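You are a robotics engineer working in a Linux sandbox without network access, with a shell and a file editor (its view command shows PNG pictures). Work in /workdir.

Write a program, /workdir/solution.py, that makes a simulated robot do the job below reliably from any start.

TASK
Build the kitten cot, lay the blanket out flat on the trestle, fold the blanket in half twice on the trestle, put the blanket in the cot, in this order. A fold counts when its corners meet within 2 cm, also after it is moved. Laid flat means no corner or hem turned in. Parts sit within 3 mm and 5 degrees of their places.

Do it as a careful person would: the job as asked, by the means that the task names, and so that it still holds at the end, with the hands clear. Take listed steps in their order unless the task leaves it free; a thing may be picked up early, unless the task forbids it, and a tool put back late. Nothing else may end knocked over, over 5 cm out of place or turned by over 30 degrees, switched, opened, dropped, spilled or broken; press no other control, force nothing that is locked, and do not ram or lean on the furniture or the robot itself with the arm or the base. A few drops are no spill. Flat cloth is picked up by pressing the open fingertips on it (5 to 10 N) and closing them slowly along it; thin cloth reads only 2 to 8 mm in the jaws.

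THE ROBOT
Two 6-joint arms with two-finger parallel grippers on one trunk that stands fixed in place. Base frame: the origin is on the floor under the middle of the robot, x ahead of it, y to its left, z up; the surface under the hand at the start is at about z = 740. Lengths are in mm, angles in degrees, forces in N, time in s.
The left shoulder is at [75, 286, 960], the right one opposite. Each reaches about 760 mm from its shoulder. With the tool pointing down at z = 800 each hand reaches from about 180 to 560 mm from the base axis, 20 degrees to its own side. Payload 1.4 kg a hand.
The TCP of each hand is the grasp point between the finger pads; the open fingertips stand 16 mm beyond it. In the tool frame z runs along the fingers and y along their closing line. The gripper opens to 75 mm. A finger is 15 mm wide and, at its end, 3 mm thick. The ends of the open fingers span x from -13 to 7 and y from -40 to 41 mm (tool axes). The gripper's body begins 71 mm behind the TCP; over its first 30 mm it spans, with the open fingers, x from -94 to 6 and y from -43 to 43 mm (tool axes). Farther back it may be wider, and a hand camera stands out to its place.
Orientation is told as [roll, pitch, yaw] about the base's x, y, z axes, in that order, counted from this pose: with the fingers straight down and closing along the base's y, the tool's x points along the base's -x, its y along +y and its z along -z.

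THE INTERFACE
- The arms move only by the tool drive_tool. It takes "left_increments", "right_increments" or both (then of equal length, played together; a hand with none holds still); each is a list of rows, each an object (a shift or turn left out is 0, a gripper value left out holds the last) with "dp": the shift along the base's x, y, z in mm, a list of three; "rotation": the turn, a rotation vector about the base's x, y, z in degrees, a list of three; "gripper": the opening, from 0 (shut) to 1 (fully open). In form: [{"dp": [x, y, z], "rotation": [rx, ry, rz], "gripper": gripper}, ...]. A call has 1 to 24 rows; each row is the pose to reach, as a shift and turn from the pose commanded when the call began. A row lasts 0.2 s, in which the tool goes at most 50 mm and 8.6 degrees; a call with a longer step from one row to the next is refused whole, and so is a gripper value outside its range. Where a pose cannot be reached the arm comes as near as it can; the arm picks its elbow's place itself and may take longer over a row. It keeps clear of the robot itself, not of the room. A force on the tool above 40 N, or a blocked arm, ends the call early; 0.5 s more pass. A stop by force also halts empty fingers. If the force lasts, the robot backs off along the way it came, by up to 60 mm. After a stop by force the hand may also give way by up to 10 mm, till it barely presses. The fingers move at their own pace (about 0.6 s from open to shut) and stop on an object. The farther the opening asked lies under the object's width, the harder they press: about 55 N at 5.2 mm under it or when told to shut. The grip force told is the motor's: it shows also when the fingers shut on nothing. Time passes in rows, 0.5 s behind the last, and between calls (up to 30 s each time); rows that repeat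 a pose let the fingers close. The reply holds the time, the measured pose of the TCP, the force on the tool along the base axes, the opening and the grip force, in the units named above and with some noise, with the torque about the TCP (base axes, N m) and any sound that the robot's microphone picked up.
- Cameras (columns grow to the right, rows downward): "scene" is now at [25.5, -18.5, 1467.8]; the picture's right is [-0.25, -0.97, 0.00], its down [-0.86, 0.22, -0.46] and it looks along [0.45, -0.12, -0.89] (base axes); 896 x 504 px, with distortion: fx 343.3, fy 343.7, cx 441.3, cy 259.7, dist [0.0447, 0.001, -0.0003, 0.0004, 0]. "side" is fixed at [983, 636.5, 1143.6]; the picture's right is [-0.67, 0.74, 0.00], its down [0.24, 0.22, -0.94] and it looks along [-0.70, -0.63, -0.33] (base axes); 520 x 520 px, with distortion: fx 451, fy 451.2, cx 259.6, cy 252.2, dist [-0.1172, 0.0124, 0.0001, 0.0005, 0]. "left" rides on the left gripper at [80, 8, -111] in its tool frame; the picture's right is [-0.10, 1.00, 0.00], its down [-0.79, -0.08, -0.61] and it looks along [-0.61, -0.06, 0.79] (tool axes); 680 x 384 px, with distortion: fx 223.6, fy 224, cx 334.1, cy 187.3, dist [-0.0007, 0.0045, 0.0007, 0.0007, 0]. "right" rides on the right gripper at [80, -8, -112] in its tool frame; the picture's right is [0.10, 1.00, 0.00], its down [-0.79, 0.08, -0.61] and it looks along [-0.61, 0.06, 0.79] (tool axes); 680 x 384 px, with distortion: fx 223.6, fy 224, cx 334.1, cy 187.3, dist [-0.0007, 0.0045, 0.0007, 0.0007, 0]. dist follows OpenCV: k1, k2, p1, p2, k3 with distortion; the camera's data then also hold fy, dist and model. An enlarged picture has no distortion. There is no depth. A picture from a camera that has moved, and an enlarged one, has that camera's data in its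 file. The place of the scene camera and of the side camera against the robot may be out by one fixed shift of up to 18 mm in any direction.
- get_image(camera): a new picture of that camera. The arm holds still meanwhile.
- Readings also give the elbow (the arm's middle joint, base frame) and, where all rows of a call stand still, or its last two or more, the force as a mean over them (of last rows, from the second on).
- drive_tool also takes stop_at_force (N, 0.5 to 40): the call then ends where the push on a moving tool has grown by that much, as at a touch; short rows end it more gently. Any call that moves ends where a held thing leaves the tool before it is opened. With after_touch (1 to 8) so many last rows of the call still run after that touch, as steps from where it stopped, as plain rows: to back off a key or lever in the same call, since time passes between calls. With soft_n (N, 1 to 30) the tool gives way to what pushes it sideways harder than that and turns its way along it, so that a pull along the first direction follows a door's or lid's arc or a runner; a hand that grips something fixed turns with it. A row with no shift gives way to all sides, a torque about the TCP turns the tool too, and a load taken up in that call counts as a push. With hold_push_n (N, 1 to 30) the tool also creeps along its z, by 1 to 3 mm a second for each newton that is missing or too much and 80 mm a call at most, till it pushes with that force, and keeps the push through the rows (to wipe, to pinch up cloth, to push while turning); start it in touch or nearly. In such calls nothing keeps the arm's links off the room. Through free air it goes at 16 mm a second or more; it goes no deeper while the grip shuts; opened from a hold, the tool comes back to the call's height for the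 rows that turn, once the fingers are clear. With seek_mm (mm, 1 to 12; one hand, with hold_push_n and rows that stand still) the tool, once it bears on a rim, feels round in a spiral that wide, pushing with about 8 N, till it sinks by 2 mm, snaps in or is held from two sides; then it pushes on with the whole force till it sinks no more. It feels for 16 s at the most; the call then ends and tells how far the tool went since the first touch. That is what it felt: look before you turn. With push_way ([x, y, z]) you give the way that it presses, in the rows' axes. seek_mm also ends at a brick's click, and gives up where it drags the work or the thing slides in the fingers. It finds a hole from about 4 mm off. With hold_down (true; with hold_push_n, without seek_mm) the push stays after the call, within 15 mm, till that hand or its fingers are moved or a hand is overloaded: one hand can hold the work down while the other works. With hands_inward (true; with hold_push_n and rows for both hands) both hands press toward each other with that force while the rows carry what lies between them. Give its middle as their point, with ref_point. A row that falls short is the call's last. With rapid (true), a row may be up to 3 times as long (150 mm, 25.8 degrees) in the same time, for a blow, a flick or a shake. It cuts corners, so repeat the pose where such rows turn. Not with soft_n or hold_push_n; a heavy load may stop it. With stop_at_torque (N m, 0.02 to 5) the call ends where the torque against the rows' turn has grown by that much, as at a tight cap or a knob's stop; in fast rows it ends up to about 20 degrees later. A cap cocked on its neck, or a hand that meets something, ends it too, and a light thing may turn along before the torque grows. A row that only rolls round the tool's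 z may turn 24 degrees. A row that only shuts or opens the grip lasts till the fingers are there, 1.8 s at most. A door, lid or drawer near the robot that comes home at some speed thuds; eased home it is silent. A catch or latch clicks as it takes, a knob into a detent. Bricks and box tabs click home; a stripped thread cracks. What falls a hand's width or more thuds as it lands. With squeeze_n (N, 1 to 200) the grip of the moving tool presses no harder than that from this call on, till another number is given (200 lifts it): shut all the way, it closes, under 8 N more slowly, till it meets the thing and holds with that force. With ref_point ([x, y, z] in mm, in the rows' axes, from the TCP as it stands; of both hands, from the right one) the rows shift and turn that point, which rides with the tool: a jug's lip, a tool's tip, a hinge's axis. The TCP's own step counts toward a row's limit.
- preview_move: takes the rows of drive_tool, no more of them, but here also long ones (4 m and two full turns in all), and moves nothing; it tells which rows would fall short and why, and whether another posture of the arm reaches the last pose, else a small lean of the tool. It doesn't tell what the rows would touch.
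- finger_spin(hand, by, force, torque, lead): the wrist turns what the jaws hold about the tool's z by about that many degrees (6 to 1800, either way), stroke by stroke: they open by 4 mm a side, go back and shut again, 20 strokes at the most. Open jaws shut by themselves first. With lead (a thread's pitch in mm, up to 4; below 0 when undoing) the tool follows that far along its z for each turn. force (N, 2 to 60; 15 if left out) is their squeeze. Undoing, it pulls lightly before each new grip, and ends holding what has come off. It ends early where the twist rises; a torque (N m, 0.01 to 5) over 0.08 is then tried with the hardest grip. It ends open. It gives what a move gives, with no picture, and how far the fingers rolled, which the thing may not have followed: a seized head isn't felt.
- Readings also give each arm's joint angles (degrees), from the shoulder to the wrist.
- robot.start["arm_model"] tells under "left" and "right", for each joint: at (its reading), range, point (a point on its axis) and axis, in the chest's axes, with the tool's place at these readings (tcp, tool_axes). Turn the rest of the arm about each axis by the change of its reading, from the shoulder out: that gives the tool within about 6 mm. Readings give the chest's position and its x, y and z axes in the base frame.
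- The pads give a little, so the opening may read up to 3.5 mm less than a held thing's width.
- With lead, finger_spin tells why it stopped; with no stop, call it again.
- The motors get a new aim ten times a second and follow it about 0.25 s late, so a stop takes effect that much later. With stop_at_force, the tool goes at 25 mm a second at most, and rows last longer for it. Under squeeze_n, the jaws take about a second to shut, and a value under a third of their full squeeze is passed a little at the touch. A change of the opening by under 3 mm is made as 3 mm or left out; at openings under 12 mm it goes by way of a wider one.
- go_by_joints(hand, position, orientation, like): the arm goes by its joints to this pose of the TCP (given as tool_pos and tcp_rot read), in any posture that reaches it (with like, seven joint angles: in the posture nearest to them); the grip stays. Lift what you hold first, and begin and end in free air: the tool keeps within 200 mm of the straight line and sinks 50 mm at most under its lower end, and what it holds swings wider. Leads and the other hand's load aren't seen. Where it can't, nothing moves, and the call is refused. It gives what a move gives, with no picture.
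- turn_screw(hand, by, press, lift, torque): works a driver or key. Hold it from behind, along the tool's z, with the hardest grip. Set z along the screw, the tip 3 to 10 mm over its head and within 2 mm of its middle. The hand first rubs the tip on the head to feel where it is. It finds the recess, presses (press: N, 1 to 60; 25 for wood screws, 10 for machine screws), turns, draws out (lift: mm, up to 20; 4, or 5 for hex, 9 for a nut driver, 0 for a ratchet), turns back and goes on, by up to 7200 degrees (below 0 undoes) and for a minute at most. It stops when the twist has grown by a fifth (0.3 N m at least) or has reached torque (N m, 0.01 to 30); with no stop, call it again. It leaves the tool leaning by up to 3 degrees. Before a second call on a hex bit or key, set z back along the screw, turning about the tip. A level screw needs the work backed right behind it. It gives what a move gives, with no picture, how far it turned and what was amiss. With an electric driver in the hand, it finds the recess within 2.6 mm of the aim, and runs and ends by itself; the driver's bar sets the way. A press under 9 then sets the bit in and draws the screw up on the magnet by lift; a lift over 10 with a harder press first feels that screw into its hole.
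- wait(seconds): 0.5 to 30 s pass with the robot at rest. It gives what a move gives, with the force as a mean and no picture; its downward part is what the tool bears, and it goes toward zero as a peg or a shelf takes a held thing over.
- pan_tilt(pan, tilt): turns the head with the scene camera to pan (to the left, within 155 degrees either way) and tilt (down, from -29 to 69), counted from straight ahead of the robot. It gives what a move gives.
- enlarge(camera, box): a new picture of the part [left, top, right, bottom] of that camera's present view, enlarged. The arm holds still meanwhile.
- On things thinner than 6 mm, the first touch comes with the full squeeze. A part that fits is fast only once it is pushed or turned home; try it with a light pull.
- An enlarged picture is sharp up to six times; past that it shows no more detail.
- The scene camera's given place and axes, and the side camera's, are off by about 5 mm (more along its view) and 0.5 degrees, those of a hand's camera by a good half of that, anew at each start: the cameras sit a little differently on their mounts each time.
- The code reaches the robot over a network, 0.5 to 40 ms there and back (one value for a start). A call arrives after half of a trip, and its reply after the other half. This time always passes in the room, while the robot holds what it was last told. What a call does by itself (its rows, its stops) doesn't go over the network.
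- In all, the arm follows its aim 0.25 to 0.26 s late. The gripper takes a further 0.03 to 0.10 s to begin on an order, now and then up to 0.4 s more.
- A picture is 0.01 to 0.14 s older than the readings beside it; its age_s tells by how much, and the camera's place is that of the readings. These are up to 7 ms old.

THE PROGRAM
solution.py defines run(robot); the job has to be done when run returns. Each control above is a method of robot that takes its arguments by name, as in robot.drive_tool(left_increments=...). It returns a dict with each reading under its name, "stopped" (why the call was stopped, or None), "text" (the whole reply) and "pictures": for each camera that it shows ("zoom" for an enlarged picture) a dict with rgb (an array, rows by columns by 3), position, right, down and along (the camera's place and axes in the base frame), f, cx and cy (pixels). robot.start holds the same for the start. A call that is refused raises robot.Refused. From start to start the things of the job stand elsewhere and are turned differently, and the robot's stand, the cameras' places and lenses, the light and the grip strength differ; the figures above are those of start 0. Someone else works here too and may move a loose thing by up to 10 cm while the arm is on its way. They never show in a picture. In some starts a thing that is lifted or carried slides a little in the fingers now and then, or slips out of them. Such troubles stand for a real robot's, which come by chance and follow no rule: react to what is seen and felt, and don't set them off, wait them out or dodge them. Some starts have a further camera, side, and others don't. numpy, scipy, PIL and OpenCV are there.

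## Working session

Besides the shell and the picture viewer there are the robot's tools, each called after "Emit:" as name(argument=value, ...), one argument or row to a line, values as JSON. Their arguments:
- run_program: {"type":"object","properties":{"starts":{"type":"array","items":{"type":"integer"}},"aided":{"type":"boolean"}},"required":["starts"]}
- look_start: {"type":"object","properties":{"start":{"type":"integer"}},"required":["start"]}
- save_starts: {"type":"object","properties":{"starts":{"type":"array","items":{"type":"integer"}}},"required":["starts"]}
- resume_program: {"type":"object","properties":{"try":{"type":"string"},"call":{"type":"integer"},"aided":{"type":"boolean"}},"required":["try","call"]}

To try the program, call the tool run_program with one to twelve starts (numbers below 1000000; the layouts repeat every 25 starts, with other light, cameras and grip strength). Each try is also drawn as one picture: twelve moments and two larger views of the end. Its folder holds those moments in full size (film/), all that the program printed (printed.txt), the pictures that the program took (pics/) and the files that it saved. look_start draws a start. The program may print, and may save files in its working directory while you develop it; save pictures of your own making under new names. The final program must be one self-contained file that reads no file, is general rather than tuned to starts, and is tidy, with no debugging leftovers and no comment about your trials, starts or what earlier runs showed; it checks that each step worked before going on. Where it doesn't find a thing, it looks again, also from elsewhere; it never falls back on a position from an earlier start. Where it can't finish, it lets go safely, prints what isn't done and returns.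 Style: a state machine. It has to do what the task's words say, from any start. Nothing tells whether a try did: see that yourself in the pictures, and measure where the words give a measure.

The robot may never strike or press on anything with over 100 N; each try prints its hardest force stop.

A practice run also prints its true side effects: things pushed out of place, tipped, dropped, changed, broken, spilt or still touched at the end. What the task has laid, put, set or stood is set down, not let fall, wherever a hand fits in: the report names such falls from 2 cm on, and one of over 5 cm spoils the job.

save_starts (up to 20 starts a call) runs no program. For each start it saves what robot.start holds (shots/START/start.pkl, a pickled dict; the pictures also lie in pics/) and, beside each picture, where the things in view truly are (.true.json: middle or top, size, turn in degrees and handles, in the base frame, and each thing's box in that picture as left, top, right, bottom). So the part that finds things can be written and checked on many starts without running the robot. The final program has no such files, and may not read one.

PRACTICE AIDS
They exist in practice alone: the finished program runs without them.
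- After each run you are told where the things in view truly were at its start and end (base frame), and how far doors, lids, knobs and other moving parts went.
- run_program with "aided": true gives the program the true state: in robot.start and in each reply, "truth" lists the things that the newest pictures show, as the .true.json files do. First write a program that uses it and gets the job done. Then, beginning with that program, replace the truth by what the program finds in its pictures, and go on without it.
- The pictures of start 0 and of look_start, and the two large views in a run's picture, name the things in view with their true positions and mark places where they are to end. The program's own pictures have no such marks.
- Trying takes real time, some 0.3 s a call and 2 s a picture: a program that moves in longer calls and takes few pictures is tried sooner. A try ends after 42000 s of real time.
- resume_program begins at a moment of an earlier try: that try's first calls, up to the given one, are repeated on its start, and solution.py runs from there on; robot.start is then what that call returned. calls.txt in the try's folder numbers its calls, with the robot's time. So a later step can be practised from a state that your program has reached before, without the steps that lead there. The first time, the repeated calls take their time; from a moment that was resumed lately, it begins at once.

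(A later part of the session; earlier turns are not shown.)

View /workdir/runs/024_start1/film.png

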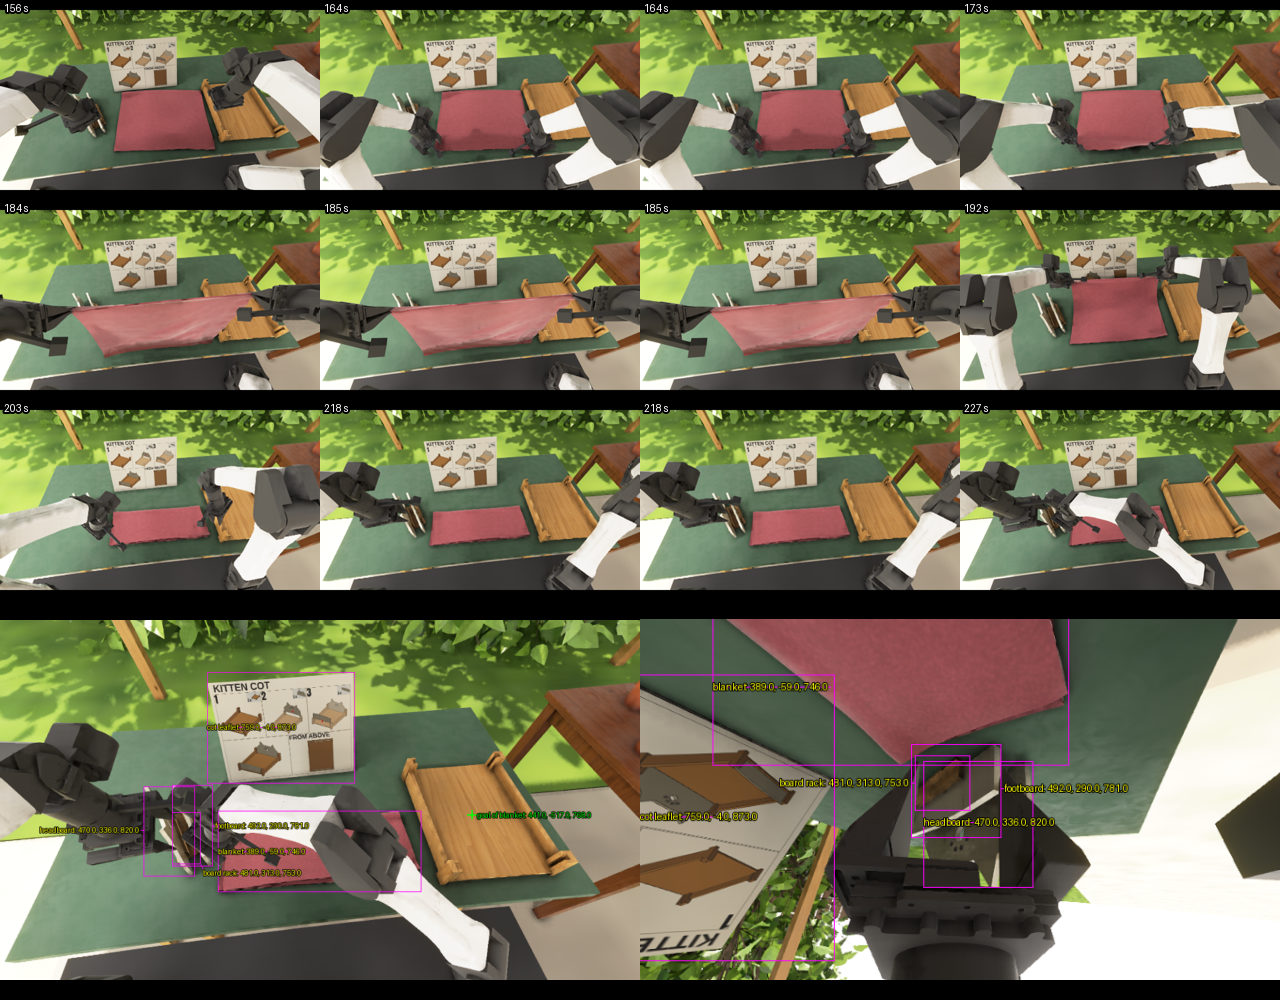

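```bash
cd /workdir && cp -r src bak/src_f && cat src/g_build.py
```

```text
# ---------------------------------------------------------------- building the cot

ENTRY = POST_TOP - COT_FLOOR
FEET = block((-138, 138), (-SLOT_Y, SLOT_Y), [0])
FOOT_ENDS = block((-BOARD_HALF, BOARD_HALF), [0], [0])
FOOT_MARKS = block((-134, -80, 80, 134), [0], (0, 40))
JAWS, STAND_OFF = 34.0, shift(-70 * EZ)


def plate_grasps(xs, zs, tilts):
    """Tool poses that close on the faces of an upright plate, in the plate's frame."""
    x, z, tilt, flip = np.array(list(itertools.product(xs, zs, tilts, (0, 180))), float).T
    return frame(about(1, np.radians(tilt)) @ DOWN @ about(2, np.radians(flip)), np.c_[x, 0 * x, z])


def on_board(name, points):
    flat = points.reshape(-1, 3)[:, ::2]
    hulls = [cv2.convexHull(part[:, ::2].astype(np.float32))[:, 0] for part in BOARDS[name]]
    return np.any([within(hull, flat) for hull in hulls], 0).reshape(points.shape[:-1])


def board_points(name, step):
    points = block(np.linspace(-130, 130, round(260 / step) + 1), [0], np.arange(4, 150, step))
    return points[on_board(name, points)]


def board_grasps(name):
    """The grasps that have the pads on a board and keep its edge off the palm."""
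    grasps = plate_grasps(range(-120, 121, 15), range(22, 135, 9), range(-96, 97, 12))
    pads = apply(grasps, [(6, 0, 17), (-6, 0, 17), (6, 0, -8), (-14, 0, -8)])
    grasps = grasps[(on_board(name, pads) & ((norm(pads - PAW) > 22) | (name != "headboard"))).all(1)]
    x, _, z = np.moveaxis((board_points(name, 7) - grasps[:, None, :3, 3]) @ grasps[:, :3, :3], -1, 0)
    return grasps[(z > np.where((x > -112) & (x < 22), -42, -85)).all(1)]


def strain(rig, hand, poses, boxes, opening=JAWS, margin=2.0):
    """How near tool poses are to the arm's limits and to obstacles; infinite where they can't be taken."""
    joints, slack = rig.solve(hand, poses)
    costs, fits = np.full(slack.shape, np.inf), slack > 3
    room = clearance(arm_balls(hand, joints[fits], opening), boxes) - margin
    costs[fits] = np.where(room > 0, (np.maximum(14 - slack[fits], 0) / 6) ** 2 + (np.maximum(10 - room, 0) / 8) ** 2, np.inf)
    return costs


def insecurity(name, grasps, ups=EZ):
    """How far off centre grasps are, and how little a board may slide down in them."""
    above = apply(grasps, [6 * EZ]) + np.c_[[16, 24, 32, 40]] * np.reshape(ups, (-1, 1, 3))
    spare = on_board(name, above - 6 * EX) & on_board(name, above + 6 * EX)
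    return (grasps[:, 0, 3] / 110) ** 2 + 0.3 * (~spare).sum(1) ** 2


def grasp_costs(rig, hand, name, place, grasps, lift, boxes):
    """The cost of taking a board from a place, or setting it down there, with each grasp."""
    poses = np.array([place @ grasps, shift(lift * EZ) @ place @ grasps, place @ grasps @ STAND_OFF])
    costs = np.full(len(grasps), np.inf)
    fits = (solve_arm(hand, poses)[1] > 3).all(0)
    costs[fits] = strain(rig, hand, poses[:, fits], boxes).max(0) + insecurity(name, grasps[fits])
    return costs


def drags(rng, count, longest):
    """Random pulls on the cot's rails: where each takes hold, and the cot's poses as it slides."""
    holds = np.c_[rng.choice([-141.5, 141.5], count), np.clip(rng.uniform(-200, 200, count), -130, 130), np.full(count, 50)]
    pulls = about(2, rng.uniform(0, 2 * np.pi, count))[..., 0] * longest / 4 * np.sqrt(rng.random((count, 1)))
    angles = np.cross(holds, pulls)[:, 2] / 195 ** 2
    step = frame(about(2, angles / 2)) @ frame(about(2, angles / 2), pulls)
    return holds, np.stack([np.linalg.matrix_power(step, k) for k in range(5)], 1)


def tilted(end, push, low, high, sway=(0, 0)):
    """A board's pose from its seat: pushed toward one end; that end and the other so high over the posts and so far aside."""
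    slopes = np.degrees(end * np.array([0, high - low, sway[0] - sway[1]]) / BOARD_HALF / 2)
    return frame(turn(slopes), (end * push, np.mean(sway), ENTRY + (low + high) / 2))


def crowding(first, second):
    """How much two hands on one board are in each other's way."""
    balls = hand_balls(JAWS)
    return (np.maximum(40 - between(*((apply(grips, balls[:, :3]), balls[:, 3]) for grips in (first, second))), 0) / 12) ** 2


def draw_lots(rng, costs, count):
    weights = np.exp(costs.min() - costs)
    return rng.choice(len(costs), count, p=weights / weights.sum())


class Builder:
    """Takes the boards from the rack, passes them from hand to hand and slides them into the cot's posts."""

    def __init__(self, rig, scene):
        self.rig, self.scene, self.rng = rig, scene, np.random.default_rng(0)
        self.grasps = {name: board_grasps(name) for name in BOARDS}
        self.holder = self.grip = None

    def approach(self, hand, pose, boxes):
        self.rig.travel({hand: pose @ STAND_OFF}, boxes, {hand: JAWS})

    def take(self, hand, pose):
        """Moves the open fingers over a board or a rail and closes them; tells whether they hold it."""
        rig = self.rig
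        rig.move({hand: pose @ STAND_OFF}, bias=rig.sag([hand]), rows=2, more=True)
        rig.move({hand: pose}, pace=0.5)
        rig.settle([hand], 2.5, 2)
        rig.stay([hand], {hand: 0})
        trace("took", hand, rig.gap(hand), (inverse(pose) @ rig.pose(hand))[:3, 3])
        if 4 < rig.gap(hand) < 15:
            return True
        self.release(hand)
        return False

    def release(self, hand):
        rig = self.rig
        rig.move({hand: rig.pose(hand)}, bias=unbiased([hand]), more=True)
        rig.stay([hand], {hand: JAWS}, more=True)
        rig.load[hand] = ()
        rig.move({hand: rig.goal[hand] @ STAND_OFF})

    def drag_cot(self, cost_of, count):
        """Slides the cot by a rail to the pose of least cost that one pull can bring it to."""
        rig, scene = self.rig, self.scene
        holds, slides = drags(self.rng, count, 100)
        ends, around = scene.cot @ slides[:, -1], scene.boxes("cot", "table", *scene.seated)
        fits = scene.on_table(apply(ends, FEET), 12).all(1) & (around.distance(apply(ends, COT_RIM)).min(1) > 8)
        holds, slides, options = holds[fits], slides[fits], []
        costs = np.array([cost_of(end) for end in ends[fits]])
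        for i, hand in itertools.product(np.argsort(costs)[:25], set(HANDS) - {self.holder}):
            grasps = frame(turn(EZ, 90), holds[i]) @ plate_grasps([0], [0], range(-60, 61, 10))
            poses = scene.cot @ slides[i][:, None] @ grasps
            digging = poses[0, :, :3, 2] @ unit(poses[-1, 0, :3, 3] - poses[0, 0, :3, 3])
            strains = (strain(rig, hand, poses[0], scene.boxes("blanket"), margin=0)
                       + strain(rig, hand, np.r_[poses, poses @ STAND_OFF], scene.boxes("cot", "blanket", *scene.seated)).max(0)
                       + (1 + grasps[:, 2, 2]) + 20 * np.maximum(digging, 0) ** 2)
            options.append((costs[i] + 0.3 * strains.min(), hand, poses[:, np.argmin(strains)]))
        cost, hand, poses = min(options, key=lambda option: option[0], default=(np.inf, None, None))
        if not np.isfinite(cost):
            raise Trouble("the cot can't be brought within reach")
        goal = poses[-1] @ inverse(poses[0]) @ scene.cot
        trace("drag", hand, cost, poses[0, :3, 3], poses[0, :3, 2], "to", goal[:3, 3], heading(goal[:3, 0]))
        scene.make_way(hand, poses)
        self.approach(hand, poses[0], scene.boxes())
        before = scene.cot
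        scene.find_cot()
        if apart(before, scene.cot)[0] < 5 and self.take(hand, poses[0]):
            rig.move({hand: poses[1:]}, pace=0.25)
            rig.settle([hand], 4, 3)
            self.release(hand)
        scene.find_cot()

    def seat_costs(self, name, hand, cot, grasps):
        boxes = self.scene.boxes("cot", name, *self.scene.seated) + Boxes((cot, part) for part in COT_BOXES)
        return grasp_costs(self.rig, hand, name, cot @ SEATS[name], grasps, ENTRY + 14, boxes)

    def bring_within_reach(self, name):
        def reach(cot):
            cramped = max(62 - BODY.distance(apply(cot @ SEATS[name], FOOT_MARKS + 90 * EZ)).min(), 0) / 8
            return cramped + min(np.sort(self.seat_costs(name, hand, cot, self.grasps[name]))[3] for hand in HANDS)

        scene = self.scene
        for allowed in (1.8, 2.6, 3.0, 3.5, 4.5):
            trace("reach", reach(scene.cot))
            if reach(scene.cot) < allowed:
                return
            self.drag_cot(lambda cot: reach(cot) + norm(apply(cot, FEET) - apply(scene.cot, FEET)).max() / 200,
                          300 if np.isfinite(reach(scene.cot)) else 1500)
        raise Trouble("the posts stay out of reach")

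    def meeting_costs(self, name, places, grips):
        """How awkward it is for both hands to hold a board in each of these poses."""
        scene, eye = self.scene, self.rig.view.eye
        solved = {hand: self.rig.solve(hand, places @ [grip, grip @ STAND_OFF]) for hand, grip in grips.items()}
        slack = np.min([slack for _, slack in solved.values()], (0, 1))
        fits = np.flatnonzero(slack > 6)[:1500]
        costs, places = np.full(len(places), np.inf), places[fits]
        balls = [arm_balls(hand, solved[hand][0][0, fits], JAWS) for hand in HANDS]
        points, boxes = apply(places, board_points(name, 45)), scene.boxes()
        backed = [arm_balls(hand, solved[hand][0][1, fits], JAWS) for hand in reversed(HANDS)]
        room = np.min([between(*balls), *map(between, balls, backed), boxes.distance(points).min(1)]
                      + [clearance(b, boxes) for b in balls + backed], 0)
        behind = eye + (points - eye) * (eye[2] - TABLE_Z) / (eye[2] - points[..., 2:])
        seen = ((np.minimum(*(sight(eye, behind, b) for b in balls)) > 5) & (behind[..., 0] > 220)
                & scene.on_table(behind) & (scene.boxes("table", "cot", "blanket").distance(behind) > 20))
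        facing = np.abs((places[:, :3, 1] * unit(places[:, :3, 3] - eye)).sum(1))
        costs[fits] = ((np.maximum(40 - room, 0) / 12) ** 2 + (np.maximum(22 - slack[fits], 0) / 8) ** 2
                       + 3 * (1 - seen.mean(1)) + 4 * np.maximum(0.45 - facing, 0) + 1 - places[:, 2, 2]
                       + 0.5 * (1 - places[:, :3, 0] @ scene.cot[:3, 0])
                       + 0.5 * sum(insecurity(name, grip[fits], places[:, 2, :3]) for grip in grips.values()))
        return costs

    def meeting(self, name, hand, grips, costs):
        """The best way to pass a board on: its cost, the giver's grip, the board's pose and the taker's grip."""
        cot, rng, count, grasps = self.scene.cot, self.rng, 40000, self.grasps[name]
        ends = self.seat_costs(name, OTHER[hand], cot, grasps)
        if ends.min() > max(4.5, self.seat_costs(name, hand, cot, grasps).min()):
            wanted = self.meeting(name, OTHER[hand], grasps, 3 * insecurity(name, grasps))[1]
            ends = 8 + (norm(apply(grasps, HAND_MARKS) - apply(wanted, HAND_MARKS)).max(1) / 30) ** 2
        i, j = np.unique([draw_lots(rng, costs / 5, 20000), draw_lots(rng, ends / 5, 20000)], axis=1)
        costs = costs[i] + ends[j]
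        pairs = draw_lots(rng, costs + crowding(grips[i], grasps[j]), count)
        draws = rng.uniform((240, -250, 860, -35, -35, -180), (460, 250, 1020, 35, 35, 180), (count, 6))
        for spread in (1.0, 0.6, 0.3, 0.0):
            places = frame(Rotation.from_euler("xyz", draws[:, 3:], True).as_matrix(), draws[:, :3])
            totals = costs[pairs] + self.meeting_costs(name, places, {hand: grips[i[pairs]], OTHER[hand]: grasps[j[pairs]]})
            best = np.repeat(np.argsort(totals)[:40], 25)
            pairs, draws = pairs[best], draws[best] + spread * rng.normal(0, (30, 30, 20, 8, 8, 10), (len(best), 6))
        return totals[best[0]], grips[i[pairs[0]]], places[best[0]], grasps[j[pairs[0]]]

    def hold(self, name, hand, grip):
        self.holder, self.grip = hand, grip
        points = apply(inverse(grip), board_points(name, 28))
        self.rig.load[hand] = np.c_[points, np.full(len(points), 8)]

    def watch(self, name, lookout=None):
        """Measures how the board sits in the hand."""
        rig, hand = self.rig, self.holder
        if rig.gap(hand) < 4:
            raise Trouble("the %s slipped out" % name)
        guess = rig.pose(hand) @ inverse(self.grip)
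        pose = self.scene.see_board(name, guess, ((0.5, 6, 0.5), (10, 1.5, 10)), lookout)
        if pose is not None:
            grip = inverse(pose) @ rig.pose(hand)
            if ((pose - guess) @ self.grip)[2, 3] < 10 and abs(grip[1, 3]) < 11:
                self.hold(name, hand, grip)

    def fetch(self, name):
        rig, scene, grasps, options = self.rig, self.scene, self.grasps[name], []
        place = scene.boards[name]
        lift = 50 if place[2, 3] < TABLE_Z + 18 else TABLE_Z + POST_TOP + 20 - place[2, 3]
        for hand in HANDS:
            costs = grasp_costs(rig, hand, name, place, grasps, lift, scene.boxes(name))
            if np.isfinite(costs).any():
                direct = costs + self.seat_costs(name, hand, scene.cot, grasps)
                cost, grip, _, _ = self.meeting(name, hand, grasps, costs)
                options += [(direct.min(), hand, grasps[np.argmin(direct)]), (cost + 1, hand, grip)]
        cost, hand, grip = min(options, key=lambda option: option[0], default=(np.inf, None, None))
        if not np.isfinite(cost):
            raise Trouble("the %s is out of reach" % name)
        trace("fetch", name, hand, cost, grip[:3, 3], grip[:3, 2])
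        scene.make_way(hand, [place @ grip])
        self.approach(hand, place @ grip, scene.boxes())
        seen = scene.see_board(name, place, ((1, 0.3, 3), (10, 10, 1)))
        if (seen is not None and apart(seen, place)[0] > 12) or not self.take(hand, place @ grip):
            raise Trouble("the %s is not where it was" % name)
        del scene.boards[name]
        self.hold(name, hand, inverse(place) @ rig.pose(hand))
        rig.move({hand: shift(lift * EZ) @ rig.goal[hand]}, pace=0.25, bias={hand: rig.lean(hand, 2 * EZ)})
        self.watch(name)

    def can_insert(self, name):
        return self.seat_costs(name, self.holder, self.scene.cot, self.grip[None])[0] < 7

    def pass_on(self, name):
        rig, scene, giver, taker = self.rig, self.scene, self.holder, OTHER[self.holder]
        cost, _, place, grip = self.meeting(name, giver, self.grip[None], np.zeros(1))
        if cost > 25:
            raise Trouble("the hands can't meet")
        trace("meeting", cost, place[:3, 3], place[:3, 0], place[:3, 2], grip[:3, 3], grip[:3, 2])
        scene.make_way(giver, [place @ self.grip])
        rig.travel({giver: place @ self.grip}, scene.boxes())
        self.watch(name)
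        rig.move({giver: place @ self.grip}, bias=rig.sag([giver]))
        self.approach(taker, place @ grip, scene.boxes())
        self.watch(name)
        place = rig.pose(giver) @ inverse(self.grip)
        if not self.take(taker, place @ grip):
            raise Trouble("the other hand missed the %s" % name)
        self.hold(name, taker, self.grip @ inverse(rig.pose(giver)) @ rig.pose(taker))
        self.release(giver)
        scene.rest([giver], 2)

    def feet(self, name):
        """How far the two ends of the held board's foot are from their places, in the cot's axes."""
        pose = inverse(self.scene.cot @ SEATS[name]) @ self.rig.pose(self.holder) @ inverse(self.grip)
        return apply(pose, FOOT_ENDS) - FOOT_ENDS

    def post_lookout(self, name):
        """Puts the free hand where its camera sees the foot of the held board and both posts."""
        rig, scene, hand = self.rig, self.scene, OTHER[self.holder]
        seat, view = scene.cot @ SEATS[name], rig.hand_views[hand]
        marks = apply(seat, FOOT_MARKS * (1, 1, 2) + ENTRY * EZ)
        fingers = hand_balls(75.0)[len(HAND_BALLS):]
        open_view = (~shade(view, (fingers[:, :3], fingers[:, 3]), 4)).view(np.uint8)
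        joints = self.rng.uniform((-45, -10, 25, -70, -70, -100), (45, 85, 140, 75, 70, 100), (60000, 6))
        joints[:, 0] += heading(seat[:3, 3] - ARM_BASE[hand])
        tools = tool_pose(hand, joints)
        eyes = apply(tools, [view.eye])
        ways = unit(apply(inverse(seat), eyes[:, 0]) - ENTRY * EZ)
        pixels = view.pixels((marks - tools[:, None, :3, 3]) @ tools[:, :3, :3])
        costs = (norm(eyes[:, 0] - seat[:3, 3]) / 250 + 12 * np.maximum(0.65 - np.abs(ways[:, 1]), 0) ** 2
                 + 10 * (ways[:, 2] - 0.38) ** 2 + 20 * (tools[:, 2, 3] < TABLE_Z + 90)
                 + 20 * ~view.shows(pixels, 60).all(1) + 12 * (1 - sample(open_view, pixels).mean(1))
                 + 2 * (norm(eyes[:, 0] - apply(rig.goal[hand], view.eye)) < 70))
        fits = np.argsort(costs)[:800]
        joints, eyes, costs = joints[fits], eyes[fits], costs[fits]
        own = arm_balls(hand, joints)
        room, seen = clearance(own, scene.boxes()), sight(eyes, marks, own)
        for height in (0, ENTRY + 25):
            posture = solve_arm(self.holder, seat @ shift(height * EZ) @ self.grip)[0]
            room = np.minimum(room, between(own, arm_balls(self.holder, posture, JAWS, rig.load[self.holder])) - 25)
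            seen = np.minimum(seen, sight(eyes, marks, arm_balls(self.holder, posture, 9)))
        costs += (np.maximum(50 - room, 0) / 12) ** 2 + 6 * (seen < 6).mean(1)
        trace("lookout", costs.min(), apply(inverse(seat), eyes[np.argmin(costs), 0]), room[np.argmin(costs)], seen[np.argmin(costs)].min())
        rig.travel({hand: tool_pose(hand, joints[np.argmin(costs)])}, scene.boxes(), {hand: 75})

    def bring(self, name, poses, **options):
        """Moves the held board through poses that are given from its seat."""
        self.rig.move({self.holder: self.scene.cot @ SEATS[name] @ poses @ self.grip}, **options)

    def line_up(self, name, end, push, low, high):
        """Brings the board to a pose over the slots as exactly as the soft joints allow."""
        rig, hand, pose = self.rig, self.holder, tilted(end, push, low, high)
        self.bring(name, pose, pace=0.3)
        self.watch(name, OTHER[hand])
        for _ in range(4):
            self.bring(name, pose, bias=rig.sag([hand], 0.7))
            trace("feet", self.feet(name).ravel())
            if (np.abs(self.feet(name) + FOOT_ENDS - apply(pose, FOOT_ENDS)) < (2.5, 1.7, 4)).all():
                break

    def slide_in(self, name):
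        """Sets first one end of the board into its slot, then the other, and lowers it; tells whether it is down."""
        rig, hand, aim = self.rig, self.holder, 0.0
        wiggle = np.c_[np.linspace(0, 1, 12), 4.5 * np.sin(np.arange(1, 13) * np.pi / 2)]
        for attempt in range(8):
            if attempt > 1:
                self.scene.find_cot()
            back, aside = self.rng.uniform((3, -3), (9, 3)) if attempt > 2 else (4.5, 0)
            self.watch(name, OTHER[hand])
            feet = self.feet(name)
            inside = feet[:, 2] < ENTRY - 10
            trace("state", feet.ravel(), board=name)
            if (np.abs(feet[inside, :2]) > (11, 6)).any():
                self.bring(name, tilted(1, 0, 20, 20), pace=0.3)
            elif feet[:, 2].max() < 8:
                return True
            elif inside.all():
                for height in (feet[:, 2].min() - 12, 4, -2, -4):
                    if self.feet(name)[:, 2].max() > 4:
                        self.bring(name, shift(max(height, -4) * EZ), pace=0.15, bias=rig.sag([hand], 0.5))
            elif inside.any():
                end = 1 if inside[1] else -1
                self.line_up(name, end, 1, -24, 8)
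                self.bring(name, [tilted(end, 4, -26, 4 - 32 * share, (0, aside + sway)) for share, sway in wiggle], rows=14)
            else:
                end = 1 if self.grip[0, 3] > 20 else -1
                aim = np.clip(aim - 0.7 * feet[(end + 1) // 2, 1] + aside, -4, 4) * (attempt > 0)
                self.line_up(name, end, -back, 8, 40)
                self.bring(name, [tilted(end, back * (share - 1), 4 - 28 * share, 36 - 26 * share, (aim + sway, aim + sway))
                                  for share, sway in wiggle], rows=14)
        return False

    def insert(self, name):
        rig, scene, hand = self.rig, self.scene, self.holder
        scene.make_way(hand, [scene.cot @ SEATS[name] @ self.grip])
        rig.travel({hand: scene.cot @ SEATS[name] @ tilted(1, 0, 40, 40) @ self.grip}, scene.boxes())
        scene.find_cot()
        rig.stay([hand], bias=rig.sag([hand]), more=True)
        self.post_lookout(name)
        if not self.slide_in(name):
            raise Trouble("the %s does not go into the posts" % name)
        scene.rest([OTHER[hand]], 2)
        self.release(hand)
        self.holder, scene.boards[name] = None, scene.cot @ SEATS[name]

    def check_seat(self, name):
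        scene = self.scene
        scene.step_aside(HANDS, apply(scene.boards[name], board_points(name, 45)))
        scene.find_cot()
        seat = scene.cot @ SEATS[name]
        pose = scene.see_board(name, seat, ((0.5, 5, 0.3), (2, 0.7, 10)))
        if pose is None:
            raise Trouble("the %s is not in its posts" % name)
        scene.boards[name] = pose
        trace("seat", *apart(pose, seat), board=name)
        if np.less(apart(pose, seat), (6, 1.8)).all():
            scene.seated.append(name)
        return name in scene.seated

    def build(self, name):
        self.bring_within_reach(name)
        self.fetch(name)
        for _ in range(3):
            if self.can_insert(name):
                break
            self.pass_on(name)
        self.insert(name)
        self.check_seat(name)
```

```bash
cd /workdir && sed -n 1,75p src/b_shapes.py; grep -n "^def " src/b_shapes.py
```

```text
# ---------------------------------------------------------------- rigid shapes and their outlines

def block(xs, ys, zs):
    return np.array(list(itertools.product(xs, ys, zs)), float)


def plate(outline, thickness=9.0):
    return np.array([(x, y, z) for x, z in outline for y in (-thickness / 2, thickness / 2)], float)


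def mirrored(outline):
    return list(outline) + [(-x, z) for x, z in outline]


COT_FLOOR, POST_TOP, SLOT_Y, BOARD_HALF = 28.0, 85.0, 172.0, 134.0
COT = [block((-136, 136), (-188, 188), (20, COT_FLOOR))] + [
    part * (sx, sy, 1) for sx in (-1, 1) for sy in (-1, 1) for part in (
        block((136, 147), (0, 157), (12, 59)), block((135.5, 149), (156.5, 188), (0, POST_TOP)),
        block((125.5, 136), (156.5, 166), (COT_FLOOR, POST_TOP)),
        block((125.5, 136), (178, 188), (COT_FLOOR, POST_TOP)))]
COT_BOXES = [block((-136, 136), (-188, 188), (0, COT_FLOOR))] + [
    part * (sx, 1, 1) for sx in (-1, 1) for part in (
        block((136, 147), (-157, 157), (0, 59)), block((125.5, 149), (156.5, 188), (0, POST_TOP)),
        block((125.5, 149), (-188, -156.5), (0, POST_TOP)))]
COT_RIM = np.r_[block((-149, 149), np.linspace(-188, 188, 9), [20]), block(np.linspace(-149, 149, 7), (-188, 188), [20])]
BOARDS = {
    "headboard": [plate(mirrored([(133, 0), (134, 5), (134, 61), (84.5, 111), (41, 114), (0, 115.5)]))]
    + [plate([(84.5 * s, 111), (75 * s, 149), (41 * s, 114), (60 * s, 100)]) for s in (-1, 1)],
    "footboard": [plate(mirrored([(133, 0), (134, 5), (134, 61), (67, 67.5), (0, 70)]))],
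}
PAW = np.array([0.0, 0.0, 72.0])
SEATS = {"headboard": shift(0, SLOT_Y, COT_FLOOR), "footboard": shift(0, -SLOT_Y, COT_FLOOR)}
RACK = block((-80, 80), (-47, 47), (0, 26))
RACK_SLOT = {"headboard": shift(0, 25, 6), "footboard": shift(0, -25, 6)}
LEAFLET = [np.array([(x, y, z) for x in (-210, 210) for y, z in ((0, 0), (3, 0), (133, 265), (136, 265))], float)]


def gripper_shape(hand, gap):
    """The finger ends and the hand camera, and the parts of the hand that may hide them."""
    inner, side = gap / 2 + 0.3, SIDE[hand]
    levels = ((15.4, -5.6, 2.1), (-12.6, -29.4, 7.5), (-28.6, -43.1, 14.5))
    parts = [np.array([(x, s * y, z) for z, back, thickness in pair for x in (back, 5.9)
                       for y in (inner, inner + thickness)])
             for s in (-1, 1) for pair in zip(levels, levels[1:])]
    along, right = unit([-0.61, -0.061 * side, 0.79]), unit([-0.1 * side, 0.995, 0])
    parts.append(block(*[(-10.1, 10.1)] * 3) @ [right, np.cross(along, right), along] + (86.5, 8.2 * side, -121.6))
    rest = [block((-96, 6), (s * inner, s * (inner + 18)), (-55, -27)) for s in (-1, 1)]
    rest += [block((-98, 8), (-inner - 24, inner + 24), (-78, -50)), block((-92, -10), (-33, 33), (-230, -70)),
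             block((-20, 72), (5 * side - 7, 5 * side + 7), (-128, -112))]
    return parts, rest


def tints(rgb, blur=0.8):
    """Log ratios of red and of blue to green, which shade hardly changes."""
    logs = np.log(cv2.GaussianBlur(rgb.astype(np.float32), (0, 0), blur) + 6.0)
    return logs[..., 0] - logs[..., 1], logs[..., 2] - logs[..., 1]


def wooden(picture):
    red, blue = tints(picture.rgb)
    return np.clip(np.minimum(red, -0.1 - blue + np.maximum(0.3 - red, 0)) / 0.5, -0.5, 0.5)


def colourless(picture):
    red, blue = tints(picture.rgb)
    return -np.clip(np.hypot(red - 0.01, 0.5 * (blue + 0.05)) / 0.24, 0.0, 1.0)


def dark_grey(picture):
    plain, light = colourless(picture), cv2.GaussianBlur(picture.rgb[..., 1], (0, 0), 0.8)
    level = np.percentile(light[plain >= np.percentile(plain, 85)], 50)
    return np.minimum(plain, -np.clip((light / level - 1.4) / 0.8, 0.0, 1.0))

5:def block(xs, ys, zs):
9:def plate(outline, thickness=9.0):
13:def mirrored(outline):
40:def gripper_shape(hand, gap):
55:def tints(rgb, blur=0.8):
61:def wooden(picture):
66:def colourless(picture):
71:def dark_grey(picture):
77:def looks(picture):
83:def hull_of(picture, points):
89:def within(hull, pixels, margin=0.0):
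95:def outline(picture, parts, pose, covers=(), spacing=4.0):
114:def contrast(image, pixels, normals, width=1.5):
124:def best_offset(image, pixels, normals, reach):
134:def nearest_edges(image, pixels, normals, reach):
144:def fit_shape(views, pose, reaches, loose, covers=(), swelling=0.01):
190:def fill(picture, solids, scale=1.0):
198:def search_shape(picture, parts, evidence, places, yaws):
```

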